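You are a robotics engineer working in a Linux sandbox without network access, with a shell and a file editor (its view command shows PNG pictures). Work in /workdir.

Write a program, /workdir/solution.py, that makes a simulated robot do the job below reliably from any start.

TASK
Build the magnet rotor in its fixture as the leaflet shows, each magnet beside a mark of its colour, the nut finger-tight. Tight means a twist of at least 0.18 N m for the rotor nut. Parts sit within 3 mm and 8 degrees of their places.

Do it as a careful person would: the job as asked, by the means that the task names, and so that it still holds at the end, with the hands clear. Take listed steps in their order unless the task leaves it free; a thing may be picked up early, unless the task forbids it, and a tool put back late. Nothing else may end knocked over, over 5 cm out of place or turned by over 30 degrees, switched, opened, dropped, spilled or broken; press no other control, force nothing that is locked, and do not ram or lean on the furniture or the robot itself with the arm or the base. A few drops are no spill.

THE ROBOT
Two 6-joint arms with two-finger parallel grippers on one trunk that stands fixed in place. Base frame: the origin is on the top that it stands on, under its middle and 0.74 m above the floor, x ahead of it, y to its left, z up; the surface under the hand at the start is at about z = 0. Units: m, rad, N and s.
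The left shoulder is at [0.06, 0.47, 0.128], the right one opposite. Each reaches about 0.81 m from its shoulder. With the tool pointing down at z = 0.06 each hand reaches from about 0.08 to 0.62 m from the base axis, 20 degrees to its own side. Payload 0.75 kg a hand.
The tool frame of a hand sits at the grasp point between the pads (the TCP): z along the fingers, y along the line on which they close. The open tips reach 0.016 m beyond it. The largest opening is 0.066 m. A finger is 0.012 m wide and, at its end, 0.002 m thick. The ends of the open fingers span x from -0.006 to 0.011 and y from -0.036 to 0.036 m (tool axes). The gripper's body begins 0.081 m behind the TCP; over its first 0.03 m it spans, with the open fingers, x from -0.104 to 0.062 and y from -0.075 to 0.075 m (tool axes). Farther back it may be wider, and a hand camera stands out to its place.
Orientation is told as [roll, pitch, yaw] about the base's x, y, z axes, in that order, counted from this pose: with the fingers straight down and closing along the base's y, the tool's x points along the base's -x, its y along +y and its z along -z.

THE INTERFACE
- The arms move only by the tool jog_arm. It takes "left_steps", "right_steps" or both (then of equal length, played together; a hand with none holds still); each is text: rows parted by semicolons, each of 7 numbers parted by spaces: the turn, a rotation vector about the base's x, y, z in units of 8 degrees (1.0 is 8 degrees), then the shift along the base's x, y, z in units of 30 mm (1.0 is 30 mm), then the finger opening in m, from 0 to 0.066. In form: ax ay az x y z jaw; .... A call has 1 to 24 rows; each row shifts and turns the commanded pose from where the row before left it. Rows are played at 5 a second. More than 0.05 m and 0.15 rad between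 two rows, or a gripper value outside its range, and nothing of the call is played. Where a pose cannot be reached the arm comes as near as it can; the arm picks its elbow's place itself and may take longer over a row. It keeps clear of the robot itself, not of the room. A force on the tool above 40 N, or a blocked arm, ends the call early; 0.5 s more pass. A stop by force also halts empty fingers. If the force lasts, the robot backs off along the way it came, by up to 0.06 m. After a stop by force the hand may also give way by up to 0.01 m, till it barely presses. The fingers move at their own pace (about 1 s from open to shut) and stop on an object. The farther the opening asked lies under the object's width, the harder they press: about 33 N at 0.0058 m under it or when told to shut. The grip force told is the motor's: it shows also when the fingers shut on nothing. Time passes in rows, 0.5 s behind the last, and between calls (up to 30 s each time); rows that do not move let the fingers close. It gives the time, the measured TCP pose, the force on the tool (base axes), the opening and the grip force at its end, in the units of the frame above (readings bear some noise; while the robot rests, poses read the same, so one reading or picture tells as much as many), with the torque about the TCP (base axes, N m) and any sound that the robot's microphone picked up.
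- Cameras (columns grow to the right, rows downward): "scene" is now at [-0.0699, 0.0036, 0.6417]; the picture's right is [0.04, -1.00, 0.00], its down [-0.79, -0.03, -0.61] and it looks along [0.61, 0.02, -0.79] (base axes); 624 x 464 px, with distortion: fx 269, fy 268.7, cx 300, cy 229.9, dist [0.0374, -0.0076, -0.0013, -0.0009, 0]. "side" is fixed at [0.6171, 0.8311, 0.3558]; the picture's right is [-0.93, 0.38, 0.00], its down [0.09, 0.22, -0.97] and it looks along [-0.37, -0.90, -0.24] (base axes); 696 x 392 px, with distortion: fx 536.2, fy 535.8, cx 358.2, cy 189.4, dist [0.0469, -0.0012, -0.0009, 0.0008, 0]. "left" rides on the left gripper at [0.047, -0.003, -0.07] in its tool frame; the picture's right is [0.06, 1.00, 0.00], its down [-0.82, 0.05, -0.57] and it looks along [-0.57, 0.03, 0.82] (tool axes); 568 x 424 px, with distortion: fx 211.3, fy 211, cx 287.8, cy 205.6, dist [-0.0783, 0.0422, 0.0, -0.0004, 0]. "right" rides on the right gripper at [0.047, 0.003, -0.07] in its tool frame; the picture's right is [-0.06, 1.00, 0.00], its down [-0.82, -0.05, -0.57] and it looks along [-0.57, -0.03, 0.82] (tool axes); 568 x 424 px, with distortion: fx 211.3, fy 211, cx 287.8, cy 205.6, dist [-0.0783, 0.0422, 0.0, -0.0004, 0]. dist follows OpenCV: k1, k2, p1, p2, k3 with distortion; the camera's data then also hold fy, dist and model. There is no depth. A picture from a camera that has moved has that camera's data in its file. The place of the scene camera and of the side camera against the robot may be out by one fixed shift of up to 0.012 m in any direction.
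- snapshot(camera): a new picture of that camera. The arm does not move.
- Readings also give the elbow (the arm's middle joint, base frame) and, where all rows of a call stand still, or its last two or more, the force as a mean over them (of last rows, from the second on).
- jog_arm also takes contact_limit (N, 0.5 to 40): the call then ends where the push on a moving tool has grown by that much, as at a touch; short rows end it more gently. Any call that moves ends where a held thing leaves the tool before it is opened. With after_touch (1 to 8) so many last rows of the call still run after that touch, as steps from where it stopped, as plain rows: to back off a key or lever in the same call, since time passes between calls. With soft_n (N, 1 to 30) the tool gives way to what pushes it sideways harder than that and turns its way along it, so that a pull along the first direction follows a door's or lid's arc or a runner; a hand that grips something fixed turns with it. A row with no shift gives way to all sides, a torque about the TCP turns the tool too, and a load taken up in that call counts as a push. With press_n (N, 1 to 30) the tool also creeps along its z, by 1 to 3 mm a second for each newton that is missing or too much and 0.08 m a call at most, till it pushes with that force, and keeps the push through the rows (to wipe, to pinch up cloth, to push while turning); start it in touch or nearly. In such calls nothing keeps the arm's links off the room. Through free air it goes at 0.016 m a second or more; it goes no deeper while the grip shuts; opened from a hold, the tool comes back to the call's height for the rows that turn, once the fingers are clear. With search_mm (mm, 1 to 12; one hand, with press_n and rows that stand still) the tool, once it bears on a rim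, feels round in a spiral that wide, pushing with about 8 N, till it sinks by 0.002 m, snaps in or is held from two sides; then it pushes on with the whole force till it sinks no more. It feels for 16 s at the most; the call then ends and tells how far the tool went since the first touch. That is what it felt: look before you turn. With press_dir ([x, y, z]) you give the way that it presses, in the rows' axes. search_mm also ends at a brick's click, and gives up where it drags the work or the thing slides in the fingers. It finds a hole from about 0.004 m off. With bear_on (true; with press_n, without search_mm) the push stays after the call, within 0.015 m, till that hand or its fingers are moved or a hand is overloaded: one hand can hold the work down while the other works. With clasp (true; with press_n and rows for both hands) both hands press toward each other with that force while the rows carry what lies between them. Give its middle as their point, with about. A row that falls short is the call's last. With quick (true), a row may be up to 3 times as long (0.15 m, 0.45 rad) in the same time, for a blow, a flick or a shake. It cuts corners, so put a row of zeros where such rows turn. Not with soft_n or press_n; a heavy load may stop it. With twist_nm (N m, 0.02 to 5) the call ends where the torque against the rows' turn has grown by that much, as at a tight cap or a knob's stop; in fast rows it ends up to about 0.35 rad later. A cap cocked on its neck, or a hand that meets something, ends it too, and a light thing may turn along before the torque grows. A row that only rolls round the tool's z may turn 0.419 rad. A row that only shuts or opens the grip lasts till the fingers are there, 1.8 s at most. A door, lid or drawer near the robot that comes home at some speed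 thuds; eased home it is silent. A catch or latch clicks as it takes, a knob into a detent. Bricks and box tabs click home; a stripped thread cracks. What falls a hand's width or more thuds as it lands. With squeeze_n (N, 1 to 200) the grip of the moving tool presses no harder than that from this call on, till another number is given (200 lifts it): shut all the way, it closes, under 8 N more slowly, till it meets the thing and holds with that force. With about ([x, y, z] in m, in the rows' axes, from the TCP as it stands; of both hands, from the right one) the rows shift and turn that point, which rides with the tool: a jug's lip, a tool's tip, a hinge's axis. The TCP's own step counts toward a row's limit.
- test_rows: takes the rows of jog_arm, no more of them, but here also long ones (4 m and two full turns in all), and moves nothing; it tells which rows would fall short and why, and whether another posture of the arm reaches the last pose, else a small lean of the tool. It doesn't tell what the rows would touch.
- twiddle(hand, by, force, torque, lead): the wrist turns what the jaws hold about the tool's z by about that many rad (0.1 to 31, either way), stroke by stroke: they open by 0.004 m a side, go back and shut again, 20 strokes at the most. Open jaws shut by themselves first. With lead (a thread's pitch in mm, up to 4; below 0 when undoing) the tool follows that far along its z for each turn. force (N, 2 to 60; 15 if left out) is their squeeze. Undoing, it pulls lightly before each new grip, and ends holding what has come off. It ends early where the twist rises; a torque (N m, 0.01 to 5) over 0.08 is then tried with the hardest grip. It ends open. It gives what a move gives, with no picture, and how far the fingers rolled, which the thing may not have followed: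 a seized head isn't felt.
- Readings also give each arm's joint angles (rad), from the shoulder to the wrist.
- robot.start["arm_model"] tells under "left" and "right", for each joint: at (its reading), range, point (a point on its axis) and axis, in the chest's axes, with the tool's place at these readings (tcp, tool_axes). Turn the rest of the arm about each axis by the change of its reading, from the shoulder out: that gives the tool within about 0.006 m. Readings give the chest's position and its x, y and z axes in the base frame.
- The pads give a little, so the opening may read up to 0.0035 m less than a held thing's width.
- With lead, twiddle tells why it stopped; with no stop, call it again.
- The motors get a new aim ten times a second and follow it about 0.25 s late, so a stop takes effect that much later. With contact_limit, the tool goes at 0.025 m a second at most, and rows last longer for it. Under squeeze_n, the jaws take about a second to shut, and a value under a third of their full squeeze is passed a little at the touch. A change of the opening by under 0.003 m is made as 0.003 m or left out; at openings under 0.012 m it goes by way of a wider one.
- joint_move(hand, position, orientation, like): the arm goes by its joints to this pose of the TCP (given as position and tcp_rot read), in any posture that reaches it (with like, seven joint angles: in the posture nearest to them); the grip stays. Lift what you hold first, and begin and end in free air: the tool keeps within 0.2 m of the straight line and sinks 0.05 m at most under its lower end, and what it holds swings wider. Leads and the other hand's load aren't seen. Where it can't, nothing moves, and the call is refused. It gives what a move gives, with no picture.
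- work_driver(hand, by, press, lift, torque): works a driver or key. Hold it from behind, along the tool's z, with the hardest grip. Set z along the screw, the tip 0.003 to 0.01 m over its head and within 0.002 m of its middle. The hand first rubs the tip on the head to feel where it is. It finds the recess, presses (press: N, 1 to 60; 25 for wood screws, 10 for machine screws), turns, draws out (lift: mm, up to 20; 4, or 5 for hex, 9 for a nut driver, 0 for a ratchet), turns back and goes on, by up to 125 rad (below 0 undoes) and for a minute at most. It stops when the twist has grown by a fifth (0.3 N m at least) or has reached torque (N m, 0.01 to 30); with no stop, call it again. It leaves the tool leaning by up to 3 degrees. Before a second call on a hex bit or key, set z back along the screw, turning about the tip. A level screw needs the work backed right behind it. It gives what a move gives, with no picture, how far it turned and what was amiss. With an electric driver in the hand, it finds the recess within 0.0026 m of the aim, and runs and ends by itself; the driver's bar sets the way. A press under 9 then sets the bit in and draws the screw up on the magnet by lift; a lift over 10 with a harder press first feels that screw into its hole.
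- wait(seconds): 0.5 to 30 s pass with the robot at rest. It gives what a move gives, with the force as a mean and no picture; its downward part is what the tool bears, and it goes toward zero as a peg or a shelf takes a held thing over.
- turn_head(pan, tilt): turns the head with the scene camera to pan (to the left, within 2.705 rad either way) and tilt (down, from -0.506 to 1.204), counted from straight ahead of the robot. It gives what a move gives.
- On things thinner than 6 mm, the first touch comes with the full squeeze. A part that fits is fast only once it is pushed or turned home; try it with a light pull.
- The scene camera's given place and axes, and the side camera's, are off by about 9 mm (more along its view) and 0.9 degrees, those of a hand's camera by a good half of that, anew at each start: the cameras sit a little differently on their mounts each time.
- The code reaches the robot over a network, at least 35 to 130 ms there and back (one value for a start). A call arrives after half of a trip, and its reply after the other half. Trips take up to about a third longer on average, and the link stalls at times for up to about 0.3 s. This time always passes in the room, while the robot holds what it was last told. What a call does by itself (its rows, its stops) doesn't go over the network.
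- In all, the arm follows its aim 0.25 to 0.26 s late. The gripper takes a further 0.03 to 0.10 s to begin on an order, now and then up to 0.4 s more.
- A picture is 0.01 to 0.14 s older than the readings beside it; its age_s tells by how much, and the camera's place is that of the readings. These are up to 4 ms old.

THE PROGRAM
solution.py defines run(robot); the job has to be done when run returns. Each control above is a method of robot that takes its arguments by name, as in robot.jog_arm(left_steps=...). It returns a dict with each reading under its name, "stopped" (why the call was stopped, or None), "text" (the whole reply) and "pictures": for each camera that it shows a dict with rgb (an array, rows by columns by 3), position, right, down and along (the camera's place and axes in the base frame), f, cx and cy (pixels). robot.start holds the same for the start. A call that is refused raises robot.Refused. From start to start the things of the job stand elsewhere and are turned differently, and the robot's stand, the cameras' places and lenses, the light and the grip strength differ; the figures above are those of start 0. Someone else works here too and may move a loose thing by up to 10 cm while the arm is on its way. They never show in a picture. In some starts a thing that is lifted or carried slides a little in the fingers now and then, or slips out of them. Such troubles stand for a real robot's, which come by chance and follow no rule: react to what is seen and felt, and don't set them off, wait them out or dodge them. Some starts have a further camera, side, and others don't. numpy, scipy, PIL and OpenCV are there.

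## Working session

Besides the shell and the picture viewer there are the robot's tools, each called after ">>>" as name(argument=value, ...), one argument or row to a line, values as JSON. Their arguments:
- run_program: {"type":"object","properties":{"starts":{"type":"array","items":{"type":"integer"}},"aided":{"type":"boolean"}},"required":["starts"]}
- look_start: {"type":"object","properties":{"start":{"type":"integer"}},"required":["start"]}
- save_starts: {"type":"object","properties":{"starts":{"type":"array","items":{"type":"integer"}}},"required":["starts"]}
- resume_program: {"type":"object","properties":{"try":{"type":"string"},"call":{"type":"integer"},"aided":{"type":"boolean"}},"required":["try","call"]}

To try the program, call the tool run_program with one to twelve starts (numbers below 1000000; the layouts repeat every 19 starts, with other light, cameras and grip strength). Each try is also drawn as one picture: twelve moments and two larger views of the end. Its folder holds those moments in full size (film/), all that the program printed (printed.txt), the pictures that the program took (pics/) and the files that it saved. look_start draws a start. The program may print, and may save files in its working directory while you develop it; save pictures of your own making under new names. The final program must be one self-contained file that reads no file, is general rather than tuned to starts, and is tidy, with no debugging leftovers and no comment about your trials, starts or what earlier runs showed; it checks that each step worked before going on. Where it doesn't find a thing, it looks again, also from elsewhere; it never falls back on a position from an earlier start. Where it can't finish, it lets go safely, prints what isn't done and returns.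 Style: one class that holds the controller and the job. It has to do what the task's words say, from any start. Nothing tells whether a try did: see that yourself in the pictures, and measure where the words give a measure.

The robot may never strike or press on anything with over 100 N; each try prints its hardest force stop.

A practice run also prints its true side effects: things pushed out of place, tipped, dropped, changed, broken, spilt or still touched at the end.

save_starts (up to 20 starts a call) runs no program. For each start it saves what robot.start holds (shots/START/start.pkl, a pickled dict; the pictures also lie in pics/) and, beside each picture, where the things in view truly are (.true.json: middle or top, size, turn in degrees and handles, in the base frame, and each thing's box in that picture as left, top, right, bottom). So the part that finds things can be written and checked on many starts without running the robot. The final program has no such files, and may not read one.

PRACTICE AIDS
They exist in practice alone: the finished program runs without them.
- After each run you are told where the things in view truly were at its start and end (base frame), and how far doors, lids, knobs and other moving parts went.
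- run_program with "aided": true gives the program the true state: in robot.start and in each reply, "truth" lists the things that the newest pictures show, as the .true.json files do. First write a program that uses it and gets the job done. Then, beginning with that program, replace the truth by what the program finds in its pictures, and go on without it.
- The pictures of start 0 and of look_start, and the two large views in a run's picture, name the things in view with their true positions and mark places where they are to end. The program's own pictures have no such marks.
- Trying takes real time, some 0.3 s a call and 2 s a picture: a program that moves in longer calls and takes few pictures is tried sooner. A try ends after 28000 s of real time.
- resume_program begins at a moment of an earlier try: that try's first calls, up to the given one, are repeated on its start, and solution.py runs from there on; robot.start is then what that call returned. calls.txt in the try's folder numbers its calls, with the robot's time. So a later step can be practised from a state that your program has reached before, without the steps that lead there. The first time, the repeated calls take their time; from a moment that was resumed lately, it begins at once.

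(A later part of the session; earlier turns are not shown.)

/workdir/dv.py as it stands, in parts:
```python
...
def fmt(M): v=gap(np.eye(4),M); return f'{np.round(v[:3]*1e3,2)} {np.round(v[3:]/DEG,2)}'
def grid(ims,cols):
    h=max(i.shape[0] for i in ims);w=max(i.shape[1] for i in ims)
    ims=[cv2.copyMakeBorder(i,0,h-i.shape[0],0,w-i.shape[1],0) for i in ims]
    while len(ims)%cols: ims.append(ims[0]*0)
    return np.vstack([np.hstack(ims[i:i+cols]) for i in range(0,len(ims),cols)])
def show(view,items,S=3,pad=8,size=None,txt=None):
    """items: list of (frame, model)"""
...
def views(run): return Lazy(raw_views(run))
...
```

```bash
cd /workdir && sed -n 262,392p src/e_job.py
```

```text
        order = np.argsort([-min(room, 0.05) + 0.1 * norm(spot - middle) + 0.5 * max(span - 0.49, 0)
                            for spot, room, span in zip(spots, rooms, spans)])
        usable = []
        for spot in (spots[index] for index in order if rooms[index] > 0.015 and spans[index] < 0.55):
            for yaw in np.radians([0, 60, -60, 120, -120, 180]):
                where = pose(spot + self.shift(arm)) @ turn((heading(now[:3, 0]) + yaw) * Z)
                tools = [at_height(where, height) @ inverse(arm.held) for height in (0.0, CARRY)]
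                rating = self.comfort(arm, tools, approach_opening(item), (name,))
                if rating and rating[0] > 0.008 and rating[1] > -0.05:
                    usable.append(where)
                    if any(self.plan_direct(other, name, pose(self.shift(other) - self.shift(arm)) @ where, slot)
                           for other in self.arms):
                        return where
        if not usable:
            raise Trouble(f"there is no free spot for the {name}")
        return usable[0]

    def nearest_arm(self):
        return min(self.arms, key=lambda arm: norm(arm.chain.points[1] - self.places["fixture"]))

    # ------------------------------------------------------------ handling

    def find_key(self, arm, where):
        """Looks at the standing shaft from several sides. Returns its pose and whether its key showed."""
        tools = [tool_pose(where[:3, 3] + 0.095 * Z, yaw) for yaw in np.radians(np.arange(0, 360, 30))]
        tools = [tool for tool in tools if (self.comfort(arm, [tool], OPEN, ("shaft",)) or [0])[0] > 0.008]
        tools.sort(key=lambda tool: solve(arm.chain, tool)[5] * -np.sign(arm.joints[5] + 1e-9))
        self.settle(arm, pose(where[:3, 3] + 0.095 * Z, self.tool(arm)[:3, :3]), np.eye(4), 0.004, 0.02)
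        sightings = []
        for tool in tools:
            self.glide(arm, pose(where[:3, 3] + 0.095 * Z, tool[:3, :3]))
            seen = self.sight(arm, shaft_edges, pose(where[:3, 3]), 10, level=where[2, 3], doubts=PARTS["shaft"].doubts)
            if seen is None:
                raise Trouble("the shaft is no longer where it was")
            where = pose(seen[:3, 3])
            sightings.append((self.view, where @ swing(Z, seen[:3, 2])))
        angle, shown = key_turn(sightings)
        return where @ turn(angle * Z), shown

    def sight_part(self, arm, name, guess):
        """The pose of a part that stands on the table near a guess, turned as the part is, or None."""
        item, span = PARTS[name], 40
        if name in COLOURS:
            view = self.look(arm)
            fits = [locate(view, item.edges, guess @ turn(angle * Z), span) for angle in np.radians(range(0, 180, 20))]
            best = np.argmax([quality + 0.1 * (index == 0) for index, (_, quality) in enumerate(fits)])
            seen = self.sight(arm, item.edges, fits[best][0], 4, level=None)
            found = seen is not None and shows_magnet(self.view, seen, name)
            return self.stand_up(seen, name, 0.0, None) if found else None
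        if name == "core":
            view = self.look(arm)
            guess = slide(view, core_rims, guess, span)
            guess, span = fit(view, core_rims, guess, [0.015] * 3 + [0.03, 0.03, 1e-4], (6, 4, 2))[0], 4
            guess = guess @ turn(best_turn([(view, guess)], core_edges, 120 * DEG)[0] * Z)
        seen = self.sight(arm, item.edges, guess, span, doubts=item.doubts)
        if seen is not None and name == "core":
            seen = max((seen @ turn(third * 120 * DEG * Z) for third in range(3)),
                       key=lambda frame: support(self.view, frame, keyway_edges))
        if seen is not None and name == "nut":
            seen = seen @ turn(hexagon_turn(self.view, seen) * Z)
        return seen

    def pick_loose(self, name, slot):
        """Takes a part from the table. Returns the arm and whether it can mount the part."""
        for _ in range(3):
            place, yaw = self.places[name], self.yaws.get(name, 0.0)
            arm, held, _ = self.plan_pick(name, place, yaw, slot, self.arms)
            self.take_turn(arm)
            where = pose(place + self.shift(arm)) @ turn(yaw * Z)
            arm.jaw = OPEN
            self.travel(arm, self.vantage(arm, where @ inverse(held)))
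            where = self.sight_part(arm, name, where)
            if where is None:
                self.wrong.append((name, self.places.pop(name)))
                raise Trouble(f"the {name} is not where it seemed to be")
            self.remember(arm, name, where)
            if norm(self.places[name] - place) < 0.025 and (slot is None or abs(wrap(self.yaws[name] - yaw, np.pi)) < 0.3):
                break
        where, sure = self.find_key(arm, where) if name == "shaft" else (upright(where), True)
        _, held, direct = self.plan_pick(name, self.places[name], heading(where[:3, 0]), slot, [arm])
        del self.places[name]
        where = self.close_in(arm, name, where, held)
        if where is None:
            raise Trouble(f"the {name} is no longer where it was")
        self.grasp(arm, name, where, held)
        self.lift(arm)
        return arm, direct and sure

    def pick_magnet(self, colour, slot):
        """Takes the next magnet of a colour from the tray. Returns the arm and whether it can mount the magnet."""
        pockets = self.pockets[colour]
        arm, held, direct = self.plan_pick(colour, self.places["tray"] + pockets[0], 0.0, slot, self.arms, ("tray",))
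        self.take_turn(arm)
        tray = pose(self.places["tray"] + self.shift(arm))
        arm.jaw = OPEN
        self.travel(arm, self.vantage(arm, tray @ pose(pockets[0]) @ inverse(held)))
        tray = self.sight(arm, tray_edges, tray, 30, doubts=(0.002, 0.7 * DEG))
        if tray is None:
            raise Trouble("the magnet tray does not show")
        self.places["tray"] = tray[:3, 3] * [1, 1, 0] - self.shift(arm)
        where = self.close_in(arm, colour, at_height(upright(tray) @ pose(pockets[0]), TRAY_TOP), held, TRAY_TOP)
        if where is not None:
            self.grasp(arm, colour, where, held)
            self.lift(arm)
        pockets.pop(0)
        if where is None:
            raise Trouble(f"a pocket for the {colour} magnets is empty")
        return arm, direct

    def remember(self, arm, name, where):
        self.places[name], self.yaws[name] = where[:3, 3] * [1, 1, 0] - self.shift(arm), heading(where[:3, 0])

    def close_in(self, arm, name, where, held, level=0.0):
        """Brings the open fingers just over a standing part by sight. Returns its pose, or None if it is gone."""
        item = PARTS[name]
        above = 0.004 if name == "shaft" else item.height - item.tips + 0.006
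        if name != "shaft":
            self.travel(arm, self.hover(arm, where @ inverse(held)))
        arm.jaw = approach_opening(item)
        self.settle(arm, pose((above + 0.01) * Z) @ where, held, pace=0.02)
        model = partial(item.edges, covered=POCKET * (level > 0)) if name in COLOURS else item.edges
        for last in (False, True):
            seen = self.sight(arm, model, where, 10, level=None if name in COLOURS else level, doubts=item.doubts)
            if seen is None or (name in COLOURS and not shows_magnet(self.view, seen, name)):
                return None
            if name == "nut":
                seen = seen @ turn(hexagon_turn(self.view, seen) * Z)
            where = self.stand_up(seen, name, level, where if name in ("shaft", "ring") else None)
            if not last:
                self.glide(arm, pose(above * Z) @ where @ inverse(held), pace=0.003)
        return where
```

```bash
cd /workdir && cat src/c_models.py
```

```text
# ---------------------------------------------------------------- the things of the job
# Each has its origin in the middle of its foot. Keys and keyways point along -x.

PLATE_TOP, BOSS_TOP, COLLAR_TOP, SHAFT_TOP = 0.010, 0.038, 0.047, 0.120
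CORE_HEIGHT, RING_HEIGHT, NUT_HEIGHT = 0.040, 0.009, 0.011
MAGNET = np.array([0.018, 0.005, 0.040])
LEAFLET_LEAN = 29 * DEG
SLOT_RADIUS, TRAY_TOP, POCKET, STAND_TOP, TIPS = 0.021, 0.006, 0.016, 0.045, 0.0157


def plate_edges(eye, half_x, half_y, rim):
    sides = []
    for k, (out, along) in enumerate([(half_x, half_y), (half_y, half_x)] * 2):
        height = 0.001 if eye @ bearing(k * np.pi / 2) > out else rim
        side = line((out, -along, height), (out, along, height), 18, TO_TABLE, 0.08)
        sides.append(moved(turn(k * np.pi / 2 * Z), side))
    return np.vstack(sides)


def base_edges(eye):
    return np.vstack([plate_edges(eye, 0.05, 0.06, 0.0086),
                      oblong(-0.0429, -0.033, 0.0279, PLATE_TOP, (3, 16), FROM_YELLOW)])


def fixture_edges(eye):
    top = BOSS_TOP - 0.0003
    flat = line((0.022, -0.0125, top), (0.022, 0.0125, top), 8, TO_DARK)
    return np.vstack([base_edges(eye), arc(0.00713, top, 16, TO_BRIGHT, -2.4, 2.4),
                      oblong(-0.0217, -0.0118, 0.0017, top, (4, 1), FROM_YELLOW, 0.25)]
                     + [moved(turn(k * np.pi / 3 * Z), flat) for k in range(6)])


def rim_edges(eye, radius, height, step=FROM_BRASS):
    """The upper rim of a brass disc, but for the stretch where its side shows."""
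    skip = np.arccos(min(radius / max(norm(eye[:2]), 1e-6), 1.0))
    return arc(radius, height, 44, step, heading(eye) + skip, heading(eye) + 2 * np.pi - skip)


def pilot_edges(eye):
    near = heading(eye)
    return np.vstack([arc(0.00454, SHAFT_TOP, 14, ANY), arc(0.00605, 0.1185, 8, ANY, near - 1.2, near + 1.2),
                      flanks(eye, 0.00605, 0.110, 0.118, 4, ANY)])


def shaft_edges(eye):
    near, rim = heading(eye), rim_edges(eye, 0.028, COLLAR_TOP)
    return np.vstack([rim[rim[:, :3] @ bearing(near) > -0.026], pilot_edges(eye),
                      arc(0.0278, COLLAR_TOP, 8, ANY, near - 0.7, near + 0.7),
                      flanks(eye, 0.00705, 0.096, 0.107, 5, ANY)])


def held_shaft_edges(eye):
    """From close by the ends of the thread show as well, between a body and a pilot that mirror what is near."""
    near = heading(eye)
    return np.vstack([shaft_edges(eye), arc(0.007, 0.1102, 10, (1.0, -0.9, 0.0), near - 0.5, near + 0.5),
                      arc(0.007, 0.0918, 6, (0.3, 0.3, -0.8), near - 0.45, near + 0.45)])


def key_turn(sightings):
    """The turn of the shaft at which pictures show the dark end of its key, and whether they do show it.

    If not, the turn is that of the side which they face least."""
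    angles = np.arange(0, 360, 2) * DEG
    heights = np.array([[79.5, 81, 82.5], [71.5, 73, 74.5], [86.5, 87.5, 88.5]]) * MM
    points = -0.008 * np.c_[np.cos(angles), np.sin(angles), 0 * angles] + heights[..., None, None] * Z
    darkness, facing, nearness = np.zeros((3, len(angles)))
    for view, shaft in sightings:
        aside = wrap(angles - heading(-apply(inverse(shaft), view.pose[:3, 3])))
        end, below, above = np.log(sample(view.image, project(view, apply(shaft, points)))[..., 0] + 10).mean(1)
        weight = np.maximum(1 - np.abs(aside) / (55 * DEG), 0)
        darkness += weight * (0.4 * below + 0.6 * above - end)
        facing += weight
        nearness += np.cos(aside)
    darkness = darkness / (facing + 0.15)
    darkness = sum(np.roll(darkness, step) * (9 - abs(step)) for step in range(-8, 9)) / 81
    best = darkness.argmax()
    shown = darkness[best] > 0.13 and facing[best] > 0.35
    return angles[best if shown else nearness.argmin()], shown


def slot_colour(slot):
    return "red" if slot % 2 else "blue"


def core_rims(eye):
    return np.vstack([arc(0.029, CORE_HEIGHT, 48, ANY), arc(0.0083, CORE_HEIGHT, 16, TO_BRIGHT),
                      arc(0.0186, CORE_HEIGHT, 24, TO_DARK), arc(0.0243, CORE_HEIGHT, 24, TO_BRIGHT)])


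def core_edges(eye, filled=()):
    parts = [arc(0.029, CORE_HEIGHT, 48, ANY), arc(0.00815, CORE_HEIGHT, 16, TO_BRIGHT, -2.4, 2.4)]
    for slot in range(6):
        mark = oblong(0.0126, 0.0169, 0.0046, CORE_HEIGHT, (2, 3), FROM_COLOUR[slot_colour(slot)], 0.25)
        mouth = oblong(0.0182, 0.0238, 0.0093, CORE_HEIGHT, (3, 7), TO_BRIGHT)
        parts.append(moved(turn(slot * np.pi / 3 * Z), mark if slot in filled else np.vstack([mark, mouth])))
    return np.vstack(parts)


def keyway_edges(eye):
    return np.vstack([line((-0.0082, y, CORE_HEIGHT), (-0.0109, y, CORE_HEIGHT), 4, TO_BRIGHT if y > 0 else TO_DARK)
                      for y in (0.0027, -0.0027)]
                     + [line((-0.0109, 0.0027, CORE_HEIGHT), (-0.0109, -0.0027, CORE_HEIGHT), 6, TO_BRIGHT),
                        arc(0.00815, CORE_HEIGHT, 6, TO_DARK, np.pi - 0.25, np.pi + 0.25)])


def ring_edges(eye, step=FROM_BRASS):
    near = heading(eye)
    return np.vstack([rim_edges(eye, 0.028, RING_HEIGHT, step), arc(0.0084, RING_HEIGHT, 16, ANY),
                      arc(0.0278, RING_HEIGHT, 8, ANY, near - 0.7, near + 0.7)])


def nut_edges(eye):
    far = heading(-eye)
    return np.vstack([arc(0.01144, NUT_HEIGHT, 36, ANY), arc(0.00844, NUT_HEIGHT, 12, ANY, far - 1.9, far + 1.9),
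                      arc(0.00703, 0.0095, 24, ANY), arc(0.00703, 0.0016, 8, ANY, far - 0.8, far + 0.8)])


def hexagon_turn(view, nut):
    """The least turn that puts the nut's corners, which show grey beside its top, on its x axis."""
    rings = np.array([arc(radius, 0.0104, 72, ANY)[:, :3] for radius in (0.0124, 0.0128)])
    pixels = project(view, apply(nut, rings))
    red, green, blue = np.moveaxis(np.log(sample(view.image, pixels) + 10), -1, 0)
    grey, seen = red + blue - 2 * green + 0.15 * green, in_sight(view, pixels)
    return np.angle(np.sum(seen * (grey - np.median(grey)) * np.exp(6j * np.arctan2(rings[..., 1], rings[..., 0])))) / 6


def magnet_edges(eye, colour, covered=0.0):
    """The outline of a magnet with rounded edges, above the height to which a pocket covers it."""
    rounding, middle = 0.0007, MAGNET * Z / 2
    inner, sides = MAGNET / 2 - rounding, [np.zeros((0, 9))]
    for along, size in zip(np.eye(3), MAGNET):
        for signs in ((1, 1), (1, -1), (-1, 1), (-1, -1)):
            quadrant = signs[0] * np.roll(along, 1) + signs[1] * np.roll(along, 2)
            for way in (along, -along):
                normal = np.cross(way, eye - middle - quadrant * inner)
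                if (normal * quadrant >= 0).all():
                    spot = middle + quadrant * inner + rounding * normal / norm(normal)
                    sides.append(line(spot - way * inner, spot + way * inner, 5 + int(size / 0.004),
                                      FROM_COLOUR[colour], 0.08))
    edges = np.vstack(sides)
    return edges[edges[:, 2] >= covered]


def tint(rgb, colour):
    """How strongly pixels have a magnet's colour: above 0.3 on magnets, below 0.2 on all else but the marks."""
    red, green, blue = np.moveaxis(np.log(rgb + 10), -1, 0)
    return red - np.maximum(green, blue) if colour == "red" else blue - np.maximum(green, red)


def slid_magnet(view, magnet, colour):
    """Where a magnet has slid and swivelled to between the fingers, and how well the picture bears that out.

    The hand's camera sees it edge on: its foot, then a bright side, then a dull top."""
    eye = apply(inverse(magnet), view.pose[:3, 3])
    near = np.sign(eye[0])

    def angle(x, z):
        return np.arctan2(near * (eye[0] - x), eye[2] - z)

    def shows(step):
        return np.tanh(3 * maximum_filter1d(step, 11))

    x, z = (np.interp(np.arange(0, 3, 0.005), range(4), way) * MM
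            for way in (near * np.array([32, 9, 9, -28]), [0, 0, 40, 40]))
    steps = np.arange(angle(x[0], z[0]), angle(x[-1], z[-1]), 0.001)
    x, z = (np.interp(steps, angle(x, z), way) for way in (x, z))
    path = np.array([np.c_[x, np.full(len(x), y), z] for y in (-MM, 0, MM)])
    rgb = sample(view.image, project(view, apply(magnet, path))).mean(0)
    strength, light = tint(rgb, colour), np.log(rgb.max(1) + 10)
    no_side, no_top = np.cumsum(strength < np.array([[0.15], [-0.02]]), 1) / 20
    gain, dimming = np.roll(strength, -6) - np.roll(strength, 6), np.roll(light, 6) - np.roll(light, -6)

    shift, drop, tilt = np.meshgrid(np.arange(-5, 5.1, 0.5) * MM, np.arange(-9, 9.1, 0.5) * MM, np.arange(-45, 46) * DEG)
    corners = [(shift + across * np.cos(tilt) + up * np.sin(tilt), 0.035 - drop + up * np.cos(tilt) - across * np.sin(tilt))
               for across, up in MM * np.array([(8.7 * near, -34.7), (8.7 * near, 4.7), (-8.7 * near, 4.7)])]
    foot, crease, end = (np.clip((angle(*corner) - steps[0]) * 1000, 9, len(steps) - 9).astype(int) for corner in corners)
    foot = np.minimum(foot, crease)
    scores = (shows(gain)[foot - 7] + shows(dimming)[crease + 6] + shows(-gain)[end - 4]
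              - np.abs(no_side[crease - 4] - no_side[foot + 4]) - np.abs(no_top[end - 8] - no_top[crease]))
    change = norm(np.stack([shift / 0.002, drop / 0.005, tilt / 0.3], -1))
    best = np.unravel_index((scores - 0.25 * change).argmax(), scores.shape)
    return magnet @ pose([shift[best], 0, 0.035 - drop[best]]) @ turn(tilt[best] * Y) @ pose(-0.035 * Z), scores[best] / 3


def magnet_height(view, seat, colour):
    """How far a magnet stands out of its slot, or None where the slot shows no such magnet."""
    heights = np.arange(0, 0.05, 0.002)
    ends = MM * np.array([[(end + x, y, 40) for x in (-1, 0, 1) for y in (-1, 0, 1)] for end in (-6, 6)])
    rgb = sample(view.image, project(view, apply(seat, ends + heights[:, None, None, None] * Z)))
    shown = tint(np.median(rgb, 2), colour).min(1) > 0.22
    return heights[shown.argmin()] - 0.008 if shown[0] else None


def shows_magnet(view, magnet, colour):
    pixels = project(view, apply(magnet, MM * np.array([[(x, 0, z) for x in (-5, 0, 5) for z in (26, 31, 36)]])))
    return np.median(tint(sample(view.image, pixels), colour)) > 0.22


def slid_part(view, tool, held, name):
    """Where a round part has slid and swivelled to between the fingers, and the quality of that fit."""
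    item, flat = PARTS[name], name in ("ring", "nut")
    edges = {"ring": partial(ring_edges, step=ANY), "shaft": held_shaft_edges}.get(name, item.edges)
    pinch = pose(apply(held, (item.tips + 0.005) * Z) * [1, 0, 1]) @ turn(np.arctan2(held[0, 2], held[2, 2]) * Y)
    inside = pose(-(item.tips + 0.005) * Z) @ turn(heading((inverse(pinch) @ held)[:3, 0]) * Z)
    doubt = [0.004, 0.0001, 0.004, 0.002 if flat else 0.005, 0.05, 0.05 if name == "core" else 0.002]

    def model(eye):
        return moved(inside, edges(apply(inverse(inside), eye)))

    def rated(guess, reaches):
        seen, quality = fit(view, model, guess, doubt, reaches)
        askew, beside = (inverse(tool) @ seen)[1, 2:]
        return seen @ inside, quality * (abs(beside) < 0.0025 and abs(askew) < 3 * DEG)

    best = rated(tool @ pinch, (5, 3, 2, 1.5))
    lead = best[1] + 0.05
    drops = [0.0] if flat else np.arange(0, 0.033, 0.004)
    slips = product(drops, np.radians([0, 3, -3, 7, -7, 11, -11, 15, -15, 20, -20, 26, -26]))
    for drop, tilt in sorted(slips, key=lambda slip: slip[0] + 0.1 * abs(slip[1])) * int(best[1] < 0.78):
        guess = tool @ pose((0.01 + drop) * Z) @ turn(tilt * Y) @ pose(-0.01 * Z) @ pinch
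        seen, quality = rated(slide(view, model, guess, 25), (8, 5, 3, 2, 1.5))
        merit = quality - 0.2 * norm(seen[:3, 2] - (tool @ held)[:3, 2])
        if merit > lead:
            best, lead = (seen, quality), merit
        if lead > 0.85:
            break
    return best


def fit_on_shaft(view, rotor, name):
    """The pose of a round part at whatever height it sits on the rotor's axis, or None where it does not show."""
    item, keyed = PARTS[name], name in ("shaft", "core")
    if name != "shaft":
        view = hide(view, apply(rotor, drum(0.006, 0.126, 0.13)))
    doubt = [0.0005, 0.0005, 0.002] + ([0.025, 0.025, 0.04] if keyed else [0.01] * 3)
    seen, quality = max((fit(view, item.edges, rotor @ pose(height * Z), doubt, (6,) * keyed + (3, 2, 1.5))
                         for height in item.seat + np.arange(0, item.mouth + 0.002, 0.002)), key=lambda result: result[1])

    def face(*radii):
        points = np.array([arc(radius, item.height, 36, ANY)[:, :3] for radius in radii])
        return sample(view.image, project(view, apply(seen, points)))

    if name == "nut":
        red, _, blue = np.log(face(0.01)[0].T + 10)
        steel = np.percentile(red - blue, 75) < 0.19
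        return seen @ turn(hexagon_turn(view, seen) * Z) if quality > 0.36 and steel else None
    if name == "ring" and np.mean(tint(face(0.014, 0.018, 0.022), "blue") > 0.22) > 0.03:
        return None
    return seen if quality > (0.6 if name == "core" else 0.45) else None


def tray_edges(eye):
    return plate_edges(eye, 0.0475, 0.066, 0.005)


def rotor_edges(eye, built, spared=()):
    """The fixture and the round outlines of the parts that are built in, as far as these or others do not hide them."""
    edges = fixture_edges(eye)
    if "shaft" in built:
        edges = np.vstack([edges, moved(pose(PLATE_TOP * Z), pilot_edges(eye))])
    if "ring" in built:
        edges = np.vstack([edges, rim_edges(eye, 0.028, PARTS["ring"].seat + RING_HEIGHT)])
    elif "core" in built:
        edges = np.vstack([edges, arc(0.029, PARTS["core"].seat + CORE_HEIGHT, 48, ANY)])
    for name in {*built, *spared} - set(COLOURS):
        for solid in PARTS[name].solids:
            for height in PARTS[name].seat + np.linspace(solid[0, 2], solid[-1, 2], 5):
                share = (height - edges[:, 2:3]) / (eye[2] - edges[:, 2:3])
                crossing = norm(edges[:, :2] + share * (eye[:2] - edges[:, :2]))
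                edges = edges[(share[:, 0] < 0.03) | (crossing > norm(solid[0, :2]) + 0.001) | (edges[:, 2] > 0.104)]
    return edges


def finger_edges(opening):
    """Outline of the finger ends, in the tool's frame, as the hand's camera sees it."""
    sides = []
    for side in (1, -1):
        corners = MM * np.array([[12.8, 10.4, -5], [8.75, 1.5, 15.6], [8.75, -0.2, 15.6],
                                 [-1.3, -0.2, 15.7], [-14.4, 3.5, -20]])
        corners = (corners + opening / 2 * Y) * [1, side, 1]
        for first, count in ((0, 14), (2, 8), (3, 14)):
            sides.append(line(*corners[first:first + 2][::side], count, TO_BRIGHT))
    return np.vstack(sides)


def finger_solids(opening):
    """Corner points of the two fingers, in the tool's frame."""
    layers = [(-1.3, 8.8, 0, 2, 15.7), (-8, 12.5, 1.7, 10.4, -5), (-22, 18, 5, 22, -50)]
    corners = MM * np.array([(x, y, z) for *xs, inner, outer, z in layers for x in xs for y in (inner, outer)])
    return [(corners + opening / 2 * Y) * [1, side, 1] for side in (1, -1)]


def drum(radius, low, high):
    return np.vstack([arc(radius, height, 16, ANY)[:, :3] for height in (low, high)])


def slab(x0, x1, half, height):
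    xs, ys = np.linspace(x0, x1, 2 + int((x1 - x0) / 0.015)), np.linspace(-half, half, 2 + int(half / 0.0075))
    return np.array([(x, y, height) for x in xs for y in ys])


def hand_points(opening):
    """Points on the outside of a hand, in the tool's frame."""
    fingers = [(15.7, -2, 9, 2), (5, -7, 11, 6), (-5, -12, 13, 11), (-28, -17, 17, 17), (-50, -22, 22, 22)]
    body = [(-62, -30, 30, 80), (-62, 30, 68, 28), (-78, -110, -30, 34), (-111, -110, 68, 45), (-170, -55, 55, 50)]
    return np.vstack([slab(x0 * MM, x1 * MM, opening / 2 + out * MM, z * MM) for z, x0, x1, out in fingers]
                     + [slab(x0 * MM, x1 * MM, half * MM, z * MM) for z, x0, x1, half in body])


def part(edges, solids, grips, turns, **sizes):
    """grips: the hand's yaws on it. turns: its yaws that fit the rotor. tips: where the finger ends hold it.
    seat: height of its foot in the rotor. mouth, enough, stop: how far over the seat it starts to fit, may be
    let go, and is let go at the latest. aim: how closely it must meet the mouth. doubts: how well a picture tells
    its height and tilt."""
    return SimpleNamespace(edges=edges, solids=solids, height=max(solid[:, 2].max() for solid in solids),
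                           radius=max(norm(solid[:, :2]).max() for solid in solids),
                           grips=np.array(grips) * DEG, turns=np.array(turns) * DEG, **sizes)


COLOURS = ("red", "blue")
ALL_ROUND = range(-160, 181, 20)
PARTS = {
    "shaft": part(shaft_edges, [drum(0.028, 0.041, 0.048), drum(0.011, 0, SHAFT_TOP)],
                  ALL_ROUND, [0], width=0.016, tips=0.070,
                  seat=0.010, mouth=0.028, enough=0.006, stop=-0.002, aim=0.0006, doubts=(0.003, 0.3 * DEG)),
    "core": part(core_edges, [drum(0.029, 0, CORE_HEIGHT)], ALL_ROUND, [0], width=0.058, tips=0.020,
                 seat=0.058, mouth=0.072, enough=0.006, stop=-0.002, aim=0.0015, doubts=(0.0005, 0.2 * DEG)),
    "ring": part(ring_edges, [drum(0.028, 0, RING_HEIGHT)], ALL_ROUND, ALL_ROUND, width=0.056, tips=0.002,
                 seat=0.098, mouth=0.032, enough=0.008, stop=-0.002, aim=0.0015, doubts=(0.003, 1.5 * DEG)),
    "nut": part(nut_edges, [drum(0.014, 0, NUT_HEIGHT)], range(-165, 181, 15), ALL_ROUND, width=0.024, tips=0.002,
                seat=0.107, mouth=0.023, enough=0.015, stop=0.008, aim=0.001, doubts=(0.005, 4 * DEG)),
    **{colour: part(partial(magnet_edges, colour=colour),
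                    [np.array(list(product((-0.5, 0.5), (-0.5, 0.5), (0, 1)))) * MAGNET], [0, 180], [0, 180],
                    width=0.005, tips=0.031, seat=0.058, mouth=0.040, enough=0.0285, stop=0.024,
                    aim=0.0006, doubts=(0.01, 4 * DEG)) for colour in COLOURS},
}
HOME = 0.0052  # how far over its seat a picture may put a part that is home
TIGHT = 0.28  # N m as read, which includes the wrist's own friction
KEY_PLAY = 5 * DEG  # to either side, as the wrist reads it
STEPS = ([("shaft", None), ("core", None)] + [(slot_colour(slot), slot) for slot in (1, 3, 5, 0, 2, 4)]
         + [("ring", None), ("nut", None)])


def tray_pockets(colour):
    return [np.array([0.026 if colour == "blue" else -0.026, y, TRAY_TOP]) for y in (0.044, 0.0, -0.044)]


def in_slot(slot):
    """A magnet's pose in the core."""
    return np.eye(4) if slot is None else turn(slot * np.pi / 3 * Z) @ pose(SLOT_RADIUS * X) @ turn(np.pi / 2 * Z)


def approach_opening(item):
    return min(item.width + 0.018, OPEN)


def release_opening(width):
    """Beside a magnet in the core there is little room for the fingers."""
    return min(width + (0.006 if width < 0.01 else 0.018), OPEN)


def grip_pose(item, yaw, lean):
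    """The tool's pose on a part, with the middle of the finger ends near the part's axis."""
    return tool_pose((item.tips + 0.005 * abs(np.sin(lean))) * Z, yaw, lean) @ pose([-0.002, 0, -TIPS])
```

```bash
cd /workdir && cat src/d_arm.py; cat dv.py; cat t22.py; ls runs/044_start68 | head
```

```text
# ---------------------------------------------------------------- arm kinematics

REAL_JOINTS = [0, 1, 3, 4, 5, 6]
LAST_JOINT = np.eye(6)[5]
LEAST_ELBOW, LEAST_AIM = 0.52, 0.42  # the arm is straight at an elbow angle of 0.19
FRICTION = np.array([0.002, 0.012, 0.006, 0.003, 0.004, 0.002])
PLAY = np.array([0.2, 0.3, 0.3, 1.5, 1.5, 1.0]) * DEG
OPEN, HOVER, CARRY = 0.066, 0.165, 0.08
LEVEL, ON_AXIS, IN_PLACE = [2, 3, 4], [0, 1, 2, 3, 4], [0, 1, 2, 3, 4, 5]  # which of x, y, z and the turns are known


def to_chain(model, chest):
    """An arm's joints. The arms are mirror images: sense times the last joint's angle grows clockwise from above."""
    axes = np.array(model["axis"])[REAL_JOINTS]
    return SimpleNamespace(axes=axes / norm(axes)[:, None], sense=np.sign(axes[0, 2]),
                           points=np.array(model["point"])[REAL_JOINTS] + chest,
                           zero=np.array(model["at"])[REAL_JOINTS], limits=np.array(model["range"])[REAL_JOINTS],
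                           tool=pose(np.add(model["tcp"], chest),
                                     Rotation.from_matrix(np.transpose(model["tool_axes"])).as_matrix()))


def forward(chain, joints):
    """The tool's pose, and how it shifts and turns with each joint."""
    frame, axes, points = np.eye(4), [], []
    for axis, point, angle in zip(chain.axes, chain.points, joints - chain.zero):
        axes.append(frame[:3, :3] @ axis)
        points.append(apply(frame, point))
        frame = frame @ pose(point) @ turn(angle * axis) @ pose(-point)
    frame = frame @ chain.tool
    return frame, np.c_[np.cross(axes, frame[:3, 3] - points), axes].T


def solve(chain, goal, seed=None):
    """Joint angles for a pose of the tool, or None where there are none."""
    if seed is None:
        waist = heading(goal[:3, 3] - chain.points[1])
        seed = [chain.sense * waist, 0.4, 1.3, 0.0, 1.2, chain.sense * wrap(waist - heading(goal[:3, 1]) + np.pi / 2)]
    joints = np.array(seed, float)
    for _ in range(30):
        frame, slopes = forward(chain, joints)
        miss = gap(frame, goal)
        if np.abs(miss).max() < 2e-6:
            return joints
        step = np.linalg.solve(slopes.T @ slopes + 1e-7 * np.eye(6), slopes.T @ miss)
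        joints += step * min(1.0, 0.4 / np.abs(step).max())
    return None


def within_reach(chain, joints):
    return (joints is not None and joints[2] > LEAST_ELBOW
            and (joints > chain.limits[:, 0] + 0.1).all() and (joints < chain.limits[:, 1] - 0.1).all())


class Trouble(Exception):
    """A step did not work out."""


# ---------------------------------------------------------------- controller and job

class RotorBuilder:
    """Drives the two arms by sight and builds the rotor with them."""

    def __init__(self, robot):
        self.robot = robot
        self.arms = [self.new_arm(side) for side in ("right", "left")]
        self.note(robot.start)
        for arm in self.arms:
            arm.aim = arm.joints.copy()
            arm.lens = inverse(arm.read) @ to_view(robot.start["pictures"][arm.side]).pose
        self.places, self.yaws, self.wrong, self.leaflet, self.view = {}, {}, [], None, None
        self.pockets = {colour: tray_pockets(colour) for colour in COLOURS}
        self.mounted, self.slots, self.post = [], [], None
        self.mishaps, self.misled, self.tight = 0, False, False

    def new_arm(self, side):
        """A joint rests where its aim, less its sag and the lead that friction takes up, puts it.

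        errors: offsets of the six joints, the camera's mounting error, and the fixture's x, y and yaw."""
        start = self.robot.start
        doubt = np.r_[np.array([1, 1.5, 1.5, 2, 2, 2]) * DEG, [0.0004] * 3, [0.5 * DEG] * 3, 0.02, 0.02, 2 * DEG]
        return SimpleNamespace(side=side, chain=to_chain(start["arm_model"][side], start["chest position"]),
                               jaw=OPEN, load=None, knows_fixture=False, adrift=False, barred=[], sag=np.zeros(6),
                               lead=np.zeros(6), mount=np.eye(4), errors=np.zeros(15), doubt=np.diag(doubt ** 2))

    # ------------------------------------------------------------ moving

    def note(self, reply):
        for arm in self.arms:
            axes = Rotation.from_euler("xyz", reply[arm.side + "_tcp_rot"]).as_matrix() @ DOWN
            arm.joints = np.array(reply[arm.side + "_joint angles"])[REAL_JOINTS]
            arm.width, arm.force = reply[arm.side + "_width"], np.array(reply[arm.side + "_wrist_force"])
            arm.twist = reply[arm.side + "_moment"][2]
            self.note_pose(arm, pose(reply[arm.side + "_position"], axes))
        return reply

    def note_pose(self, arm, read):
        joints = solve(arm.chain, read, arm.joints)
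        arm.read, arm.joints = read, arm.joints if joints is None else joints

    def tool(self, arm):
        """Where the tool truly is, as far as its camera has shown."""
        return forward(arm.chain, arm.joints + arm.errors[:6])[0]

    def play(self, arm, aims, **options):
        """Takes the commanded pose through a list of joint aims."""
        rows, last = [], forward(arm.chain, arm.aim)[0]
        aims = np.array(aims)
        aims[:, 2] = np.maximum(aims[:, 2], LEAST_AIM)
        for aim in aims:
            following = forward(arm.chain, aim)[0]
            step, last = gap(last, following), following
            count = int(max(norm(step[:3]) / 0.046, norm(step[3:]) / 0.145)) + 1
            units = np.r_[step[3:] / (8 * DEG), step[:3] / 0.03] / count
            rows += [" ".join(f"{value:.4f}" for value in (*units, arm.jaw))] * count
        arm.aim = aims[-1]
        for first in range(0, len(rows), 24):
            reply = self.note(self.robot.jog_arm(**{arm.side + "_steps": ";".join(rows[first:first + 24])}, **options))
            why = reply["stopped"]
            if not why and "out of reach" in reply["text"]:
                why = "it came too near the robot's body"
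                arm.barred.append(self.tool(arm))
            if why:
                arm.aim, arm.sag, arm.lead, arm.adrift = arm.joints.copy(), np.zeros(6), np.zeros(6), True
                if "left the tool" in why:
                    arm.load = None
                raise Trouble(f"the {arm.side} arm was stopped: {why}")

    def renew_aim(self, arm):
        """A stop shifts the commanded pose by an unknown amount. This sets it to the aim again."""
        aim, arm.adrift = forward(arm.chain, arm.aim)[0], False
        angles = Rotation.from_matrix(aim[:3, :3] @ DOWN).as_euler("xyz")
        self.note(self.robot.joint_move(hand=arm.side, position=aim[:3, 3].tolist(), orientation=angles.tolist(),
                                        like=np.insert(arm.aim, 2, 0.0).tolist()))

    def track(self, arm, joints, goal, pace):
        """True joint angles along a straight line to a goal."""
        last, origin, track = solve(arm.chain, goal), forward(arm.chain, joints)[0][:3, 3], [joints]
        if last is None:
            raise Trouble(f"the {arm.side} arm cannot reach {np.round(goal[:3, 3], 3)}")
        count = int(max(norm(goal[:3, 3] - origin) / pace, np.abs(last - joints).max() / 0.13)) + 1
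        for share in np.arange(1, count + 1) / count:
            seed = joints + share * (last - joints)
            frame = pose(origin + share * (goal[:3, 3] - origin), forward(arm.chain, seed)[0][:3, :3])
            solved = solve(arm.chain, frame, seed)
            track.append(seed if solved is None else solved)
        return np.array(track)

    def glide(self, arm, goal, pace=0.03, free=True):
        """Moves along a straight line, leading each joint by its friction. Free moves teach the sag.

        A stretched arm with a load bends slowly, since its friction then reads as a hard push."""
        track, aims = self.track(arm, arm.joints + arm.errors[:6], goal, pace) - arm.errors[:6], []
        for step, joints in zip(np.diff(track, axis=0), track[1:]):
            arm.lead = arm.lead + (np.sign(step) * FRICTION - arm.lead) * np.minimum(np.abs(step) / 0.003, 1)
            count = 1 + int(bool(arm.load) * (step[1] < 0) * max(step[2], 0) / max(0.015, 0.15 * (joints[2] - 0.7)))
            aims += [joints - step * rest / count + arm.sag + arm.lead for rest in reversed(range(count))]
        self.play(arm, aims + aims[-1:] * (1 + (pace > 0.01)))
        travel = norm((track[-1] - track[0])[:3])
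        arm.doubt[:6, :6] += np.eye(6) * (0.006 * norm(track[-1] - track[0])) ** 2
        if free:
            arm.sag = np.clip(arm.sag + (0.9 if travel > 0.1 else 0.6) * (track[-1] - arm.joints), -0.1, 0.1)

    def settle(self, arm, goal, held, within=0.002, pace=0.01):
        """Brings a thing at some pose in the hand to rest near a goal."""
        for _ in range(4):
            miss = gap(self.tool(arm) @ held, goal)
            if norm(miss[:3] * [1, 1, 0.6]) < within and norm(miss[3:]) < 8 * within:
                return
            self.glide(arm, goal @ inverse(held), pace)

    def nudge(self, arm, held, *moves):
        """Takes the aim through small shifts and turns of a thing at some pose in the hand."""
        aim = forward(arm.chain, arm.aim)[0]
        pivot = pose((aim @ held)[:3, 3])
        aims = [solve(arm.chain, pivot @ twist(move) @ inverse(pivot) @ aim, arm.aim) for move in moves]
        if any(joints is None for joints in aims):
            raise Trouble(f"the {arm.side} arm is at the end of its reach")
        self.play(arm, aims + aims[-1:])

    def sink(self, arm, seat, held, end=0.0, step=0.0018, gain=0.5, force=5.0, rolls=()):
        """Comes down over a seat in short steps, correcting the way after each, to the height end or until
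        it presses with some force. There it tries rolls to and fro. Returns how far the thing is from the seat."""
        miss, owed, rolls = gap(self.tool(arm) @ held, seat), 0.0, list(rolls)
        free = max(arm.force[2], 2.0)
        while -miss[2] > end + 0.0005:
            down = min(step if owed < step else 0.0018, 0.0008 - miss[2] - end)
            if owed < 0.002 or (owed < 0.014 and arm.force[2] < free + force):
                self.nudge(arm, held, np.r_[gain * miss[:2], -down, 0, 0, gain * miss[5] * (abs(miss[5]) > 0.008)])
            elif rolls and -miss[2] > end + 0.0045:
                down, roll = 0.0, rolls.pop(0)
                self.nudge(arm, held, *([0, 0, 0, 0, 0, roll * np.sin(phase)] for phase in np.arange(1, 17) * np.pi / 8))
            else:
                break
            before, miss = miss, gap(self.tool(arm) @ held, seat)
            sunk = miss[2] - before[2]
            owed = max(owed + down - sunk, 0.0) * (0.6 if sunk > 0.0008 else 1.0)
        return -miss[:3]

    def ease(self, arm):
        """Takes the downward push off, so that the hand stays where it is when the fingers open."""
        self.nudge(arm, np.eye(4), [0, 0, np.clip((arm.force[2] - 1) / 1100, 0.002, 0.014), 0, 0, 0])

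    def roll(self, arm, angle, **options):
        """Turns the hand clockwise by its last joint alone. Returns whether it got there without a stop."""
        shares = np.linspace(0, 1, int(abs(angle) / 0.14) + 2)[1:]
        try:
            self.play(arm, [arm.aim + share * angle * arm.chain.sense * LAST_JOINT for share in (*shares, 1.0)], **options)
        except Trouble:
            return False
        return True

    def grip(self, arm, opening, **options):
        arm.jaw = opening
        self.play(arm, [arm.aim] * 3, **options)

    # ------------------------------------------------------------ seeing

    def snap(self, arm):
        view = to_view(self.robot.snapshot(camera=arm.side)["pictures"][arm.side])
        self.note_pose(arm, view.pose @ inverse(arm.lens))
        return view

    def calibrate_camera(self, arm):
        """Finds how the hand's camera sits on its mount from where the open fingers show."""
        def model(eye):
            return finger_edges(arm.width)

        for least in (0.7, 0.65, 0.6, 0.5):
            view = self.snap(arm)
            sight = arm.read[:3, 3] - view.pose[:3, 3]
            guesses = [slide(view, model, pose(share * sight) @ arm.read, 32) for share in (-0.12, -0.06, 0, 0.06, 0.12)]
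            seen, quality = max((fit(view, model, guess, [0.01] * 3 + [0.008] * 3, (5, 3, 2, 1.5)) for guess in guesses),
                                key=lambda result: result[1])
            if quality > least:
                arm.mount = inverse(seen) @ arm.read
                return
            self.roll(arm, -0.6 * arm.chain.sense * np.sign(arm.joints[5]))
        raise Trouble(f"the {arm.side} camera does not show the fingers clearly")

    def camera_pose(self, arm):
        return self.tool(arm) @ twist(arm.errors[6:12]) @ arm.mount @ arm.lens

    def look(self, arm):
        """A picture from the hand, with the camera's true place and the fingers marked as covering."""
        view = self.snap(arm)
        view.pose = self.camera_pose(arm)
        return hide(view, *(apply(self.tool(arm), finger) for finger in finger_solids(arm.width)))

    def learn_errors(self, arm, view, seen, level=0.0, doubts=(0.0005, 0.2 * DEG), known=LEVEL):
        """Corrects the arm's errors by a thing that stands upright at a given level, or is even a landmark.

        A great surprise is put down to play in the joints. Returns the thing's pose after the correction."""
        tool, slopes = forward(arm.chain, arm.joints + arm.errors[:6])
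        slopes = np.c_[slopes, np.kron(np.eye(2), tool[:3, :3]), -np.eye(6)[:, [0, 1, 5]]]
        slopes[:3, :12] += np.cross(slopes[3:, :12].T, seen[:3, 3] - tool[:3, 3]).T
        expected = upright(pose(seen[:3, 3] * [1, 1, 0], seen[:3, :3])) if known == LEVEL else self.fixture_pose(arm)
        miss, slopes = gap(seen, pose(level * Z) @ expected)[known], slopes[known]
        noise = np.diag(np.repeat(doubts, 3)[known] ** 2)
        if miss @ np.linalg.solve(slopes @ arm.doubt @ slopes.T + noise, miss) > 4 * len(known):
            arm.doubt += np.diag(np.r_[PLAY, np.zeros(6), [0.003 * (known != LEVEL)] * 2, 0.0] ** 2)
        gain = arm.doubt @ slopes.T @ np.linalg.inv(slopes @ arm.doubt @ slopes.T + noise)
        arm.errors += gain @ miss
        arm.doubt -= gain @ slopes @ arm.doubt
        before, view.pose = view.pose, self.camera_pose(arm)
        return view.pose @ inverse(before) @ seen

    def fixture_pose(self, arm):
        return pose([*arm.errors[12:14], 0.0]) @ turn(arm.errors[14] * Z)
# dev helpers on top of the program's sources
import glob,pickle
exec(compile(''.join(open(_f).read() for _f in sorted(glob.glob('/workdir/src/[a-z]_*.py'))),'src','exec'))
np.set_printoptions(suppress=True,linewidth=200)
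def load(run): return pickle.load(open(f'/workdir/runs/{run}/log.pkl','rb'))
def fmt(M): v=gap(np.eye(4),M); return f'{np.round(v[:3]*1e3,2)} {np.round(v[3:]/DEG,2)}'
def grid(ims,cols):
    h=max(i.shape[0] for i in ims);w=max(i.shape[1] for i in ims)
    ims=[cv2.copyMakeBorder(i,0,h-i.shape[0],0,w-i.shape[1],0) for i in ims]
    while len(ims)%cols: ims.append(ims[0]*0)
    return np.vstack([np.hstack(ims[i:i+cols]) for i in range(0,len(ims),cols)])
def show(view,items,S=3,pad=8,size=None,txt=None):
    """items: list of (frame, model)"""
    im=cv2.resize(view.image[...,::-1].clip(0,255).astype(np.uint8),None,fx=S,fy=S,interpolation=cv2.INTER_CUBIC); U=[]
    for k,(fr,model) in enumerate(items):
        E=model(apply(inverse(fr),view.pose[:3,3])); u=project(view,apply(fr,E[:,:3])); ok=in_sight(view,u); U.append(u[ok] if ok.any() else u)
        for p in u[ok]: cv2.circle(im,tuple(np.round(((p+.5)*S-.5)*16).astype(int)),14,[(255,0,255),(255,255,0),(0,255,255)][k%3],-1,cv2.LINE_AA,4)
    if pad is not None:
        U=np.vstack(U); lo=(np.clip(U.min(0)-pad,0,400)*S).astype(int); hi=(np.maximum(U.max(0)+pad,lo/S+20)*S).astype(int); im=im[lo[1]:hi[1],lo[0]:hi[0]]
    if size: im=cv2.resize(im,None,fx=size/max(im.shape[:2]),fy=size/max(im.shape[:2]),interpolation=cv2.INTER_AREA)
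    im=np.ascontiguousarray(im)
    if txt: cv2.putText(im,txt,(2,13),0,.45,(255,255,255),1)
    return im
def bundle(views,model,par,free,reaches=(3,2,1.5,1.5),doubt=None):
    """views: [view,frame]; model(par,eye)"""
    n0=len(free)
    for reach in reaches:
        obs=[]
        for v,fr in views:
            eye=apply(inverse(fr),v.pose[:3,3]); obs.append((eye,*trace(v,fr,model(par,eye),reach)))
        def f(j,xp,xv):
            p=dict(par); p.update({k:par[k]+xp[i] for i,k in enumerate(free)}); eye,q,n,ok,_=obs[j]
            return ((project(views[j][0],apply(views[j][1]@twist(xv),model(p,eye)[ok,:3]))-q[ok])*n[ok]).sum(1)
        x=np.zeros(n0+6*len(views)); Js=[]
        for j in range(len(views)):
            r=f(j,x[:n0],np.zeros(6)); Js.append((r,np.array([(f(j,u[:n0]*1e-6,u[n0:]*1e-6)-r)/1e-6 for u in np.eye(n0+6)]).T,np.r_[np.arange(n0),n0+6*j+np.arange(6)]))
        for it in range(8):
            H=np.diag(np.r_[np.full(n0,1e3),np.tile(np.array(doubt if doubt is not None else [1]*6,float)**-2,len(views))]); g=H@x; R=[]
            for r,J,ix in Js:
                r=r+J@x[ix]; w=1/(1+(r/(reach/4))**2); H[np.ix_(ix,ix)]+=J.T@(J*w[:,None]); g[ix]+=J.T@(w*r); R.append(r)
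            x-=np.linalg.solve(H,g)
        for i,k in enumerate(free): par[k]+=x[i]
        for j,v in enumerate(views): v[1]=v[1]@twist(x[n0+6*j:][:6])
    print('med',np.median(np.abs(np.concatenate(R))).round(3),{k:round(float(par[k])*1e3,2) for k in par})
def rectify(view,frame,half,res):
    g=[np.arange(-h,h+res/2,res) for h in half]; A,B=np.meshgrid(-g[0],-g[1],indexing='ij')
    return np.ascontiguousarray(sample(view.image,project(view,apply(frame,np.stack([A,B,0*A],-1))))[...,::-1].clip(0,255).astype(np.uint8))
def plot(series,title='',size=(420,230)):
    w,h=size; im=np.full((h,w,3),255,np.uint8); S=[np.asarray(s,float) for s in series]
    lo=min(s.min() for s in S); hi=max(s.max() for s in S)+1e-9
    st=10**np.floor(np.log10((hi-lo)/2)); st*=[1,2,5][int((hi-lo)/st>6)+int((hi-lo)/st>12)]
    Yp=lambda v:(h-8-(v-lo)/(hi-lo)*(h-24))
    for g in np.arange(np.ceil(lo/st)*st,hi,st): cv2.line(im,(0,int(Yp(g))),(w,int(Yp(g))),(220,220,220)); cv2.putText(im,f'{g:.3g}',(0,int(Yp(g))),0,.35,(0,0,0))
    for s,c in zip(S,[(0,0,0),(0,0,255),(255,0,0),(0,160,0)]):
        p=np.c_[30+np.arange(len(s))*(w-34)/max(len(s)-1,1),Yp(s)].astype(np.int32); cv2.polylines(im,[p],False,c)
        for q in p: cv2.circle(im,tuple(q),2,c,-1)
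    cv2.putText(im,title,(40,12),0,.45,(0,0,0)); return im
def raw_views(run):
    import os
    d=glob.glob(f'/workdir/runs/{run}'+'*'*(run[-1]!='/'))[0]
    if os.path.exists(d+'/views.pkl'): yield from pickle.load(open(d+'/views.pkl','rb'))
    elif os.path.exists(d+'/views.pk2'):
        with open(d+'/views.pk2','rb') as f:
            while f.peek(1): yield pickle.load(f)
def mkview(d):
    v=SimpleNamespace(**d); v.image=balanced(v.image); v.light=v.image**GAMMA; return v
class Lazy(list):
    def __getitem__(s,i):
        t,d,fr=list.__getitem__(s,i); return t,mkview(d),fr
    def __iter__(s): return (s[i] for i in range(len(s)))
def views(run): return Lazy(raw_views(run))
def state(run,i):
    import zlib
    call,step,blob=pickle.load(open(f'/workdir/runs/{run}/states.pkl','rb'))[i]
    st,leaf=pickle.loads(zlib.decompress(blob)); b=RotorBuilder.__new__(RotorBuilder); vars(b).update(st); b.leaflet=leaf.astype(np.float32); return b
from dv import *
import sys
V=views(sys.argv[1]); ims=[]
for i in map(int,sys.argv[3:]):
    t,v,fr=V[i]; name=sys.argv[2]
    ims.append(show(v,[(fr[0],PARTS[name].edges)] if name in PARTS else [(fr[0],partial(rotor_edges,built=name.split(',')))],3,30,380,f'{i} {t}'))
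cv2.imwrite('v/a.png',grid(ims,3))
calls.txt
film
film.png
log.txt
pics
printed.txt
solution.py
states.pkl
views.pk2
```

```bash
cd /workdir && cat > t50.py <<'E'
from dv import *
V=views('044_start68'); ims=[]
for i in (15,16,17,18):
    t,v,fr=V[i]
    print(t,[fmt(f) if getattr(f,'shape',None)==(4,4) else f for f in fr])
    ims.append(show(v,[(fr[0],held_shaft_edges)],2,None,640,f'{i} {t}'))
cv2.imwrite('v/a.png',grid(ims,2))
E
python t50.py; sed -n 60,125p runs/044_start68/calls.txt | cut -c1-200
```

```text
shaft_edges ['[434.31 150.     0.41] [  0.06  -0.01 -17.96]', array([0.7057145 , 0.53536048, 1.28394471, 0.00045542, 1.28558774, 0.39543631]), '[437.58 148.44  91.13] [ 28.23 177.04  -0.78]']
held shaft ['[432.29 151.77  19.01] [  0.83   1.07 -18.04]', '[435.84 150.14 103.75] [ -27.8  -177.3    -0.62]']
held shaft ['[142.66  -5.87  72.8 ] [ -1.7  -11.16 -17.71]', '[133.56  -4.63 165.49] [ 27.47 177.59  -0.43]']
held shaft ['[126.19  -2.21  19.74] [  0.26   0.01 -18.28]', '[134.41  -6.96 112.4 ] [ -26.55 -167.07   -2.58]']
60 95.3 s snapshot
61 103.8 s jog_arm
62 104.8 s jog_arm
63 105.8 s jog_arm
64 106.8 s jog_arm
65 107.8 s jog_arm
66 108.8 s jog_arm
67 109.7 s jog_arm
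68 110.7 s jog_arm
69 111.7 s jog_arm
70 112.7 s jog_arm
71 113.7 s jog_arm
72 114.7 s jog_arm
73 115.6 s jog_arm
74 116.6 s jog_arm
75 118.0 s jog_arm
76 119.6 s jog_arm
77 121.6 s jog_arm
78 122.9 s jog_arm
79 126.6 s jog_arm
80 128.6 s jog_arm
81 130.0 s jog_arm
82 131.1 s turn_head
83 131.2 s snapshot
84 134.7 s jog_arm
85 136.7 s jog_arm
86 138.7 s jog_arm
87 139.0 s snapshot
88 141.4 s jog_arm
89 142.8 s jog_arm
90 142.9 s snapshot
91 144.5 s jog_arm
92 146.8 s jog_arm
93 146.8 s snapshot
94 148.9 s jog_arm
95 151.9 s jog_arm
96 153.8 s jog_arm
97 155.2 s jog_arm
98 156.2 s turn_head
99 156.3 s snapshot
100 161.2 s jog_arm
101 163.4 s jog_arm
102 163.5 s snapshot
103 164.9 s jog_arm
104 168.8 s jog_arm
105 170.8 s jog_arm
106 172.4 s jog_arm
107 173.5 s turn_head
108 173.5 s snapshot
109 178.1 s jog_arm
110 180.1 s jog_arm
111 181.9 s jog_arm
112 182.0 s snapshot
113 184.0 s jog_arm
114 187.5 s jog_arm
115 189.3 s jog_arm
116 190.7 s jog_arm
117 191.8 s turn_head
118 191.9 s snapshot
119 193.9 s turn_head
120 194.0 s snapshot
121 196.4 s turn_head
122 196.5 s snapshot
123 200.6 s jog_arm
124 202.4 s jog_arm
125 204.4 s jog_arm
```

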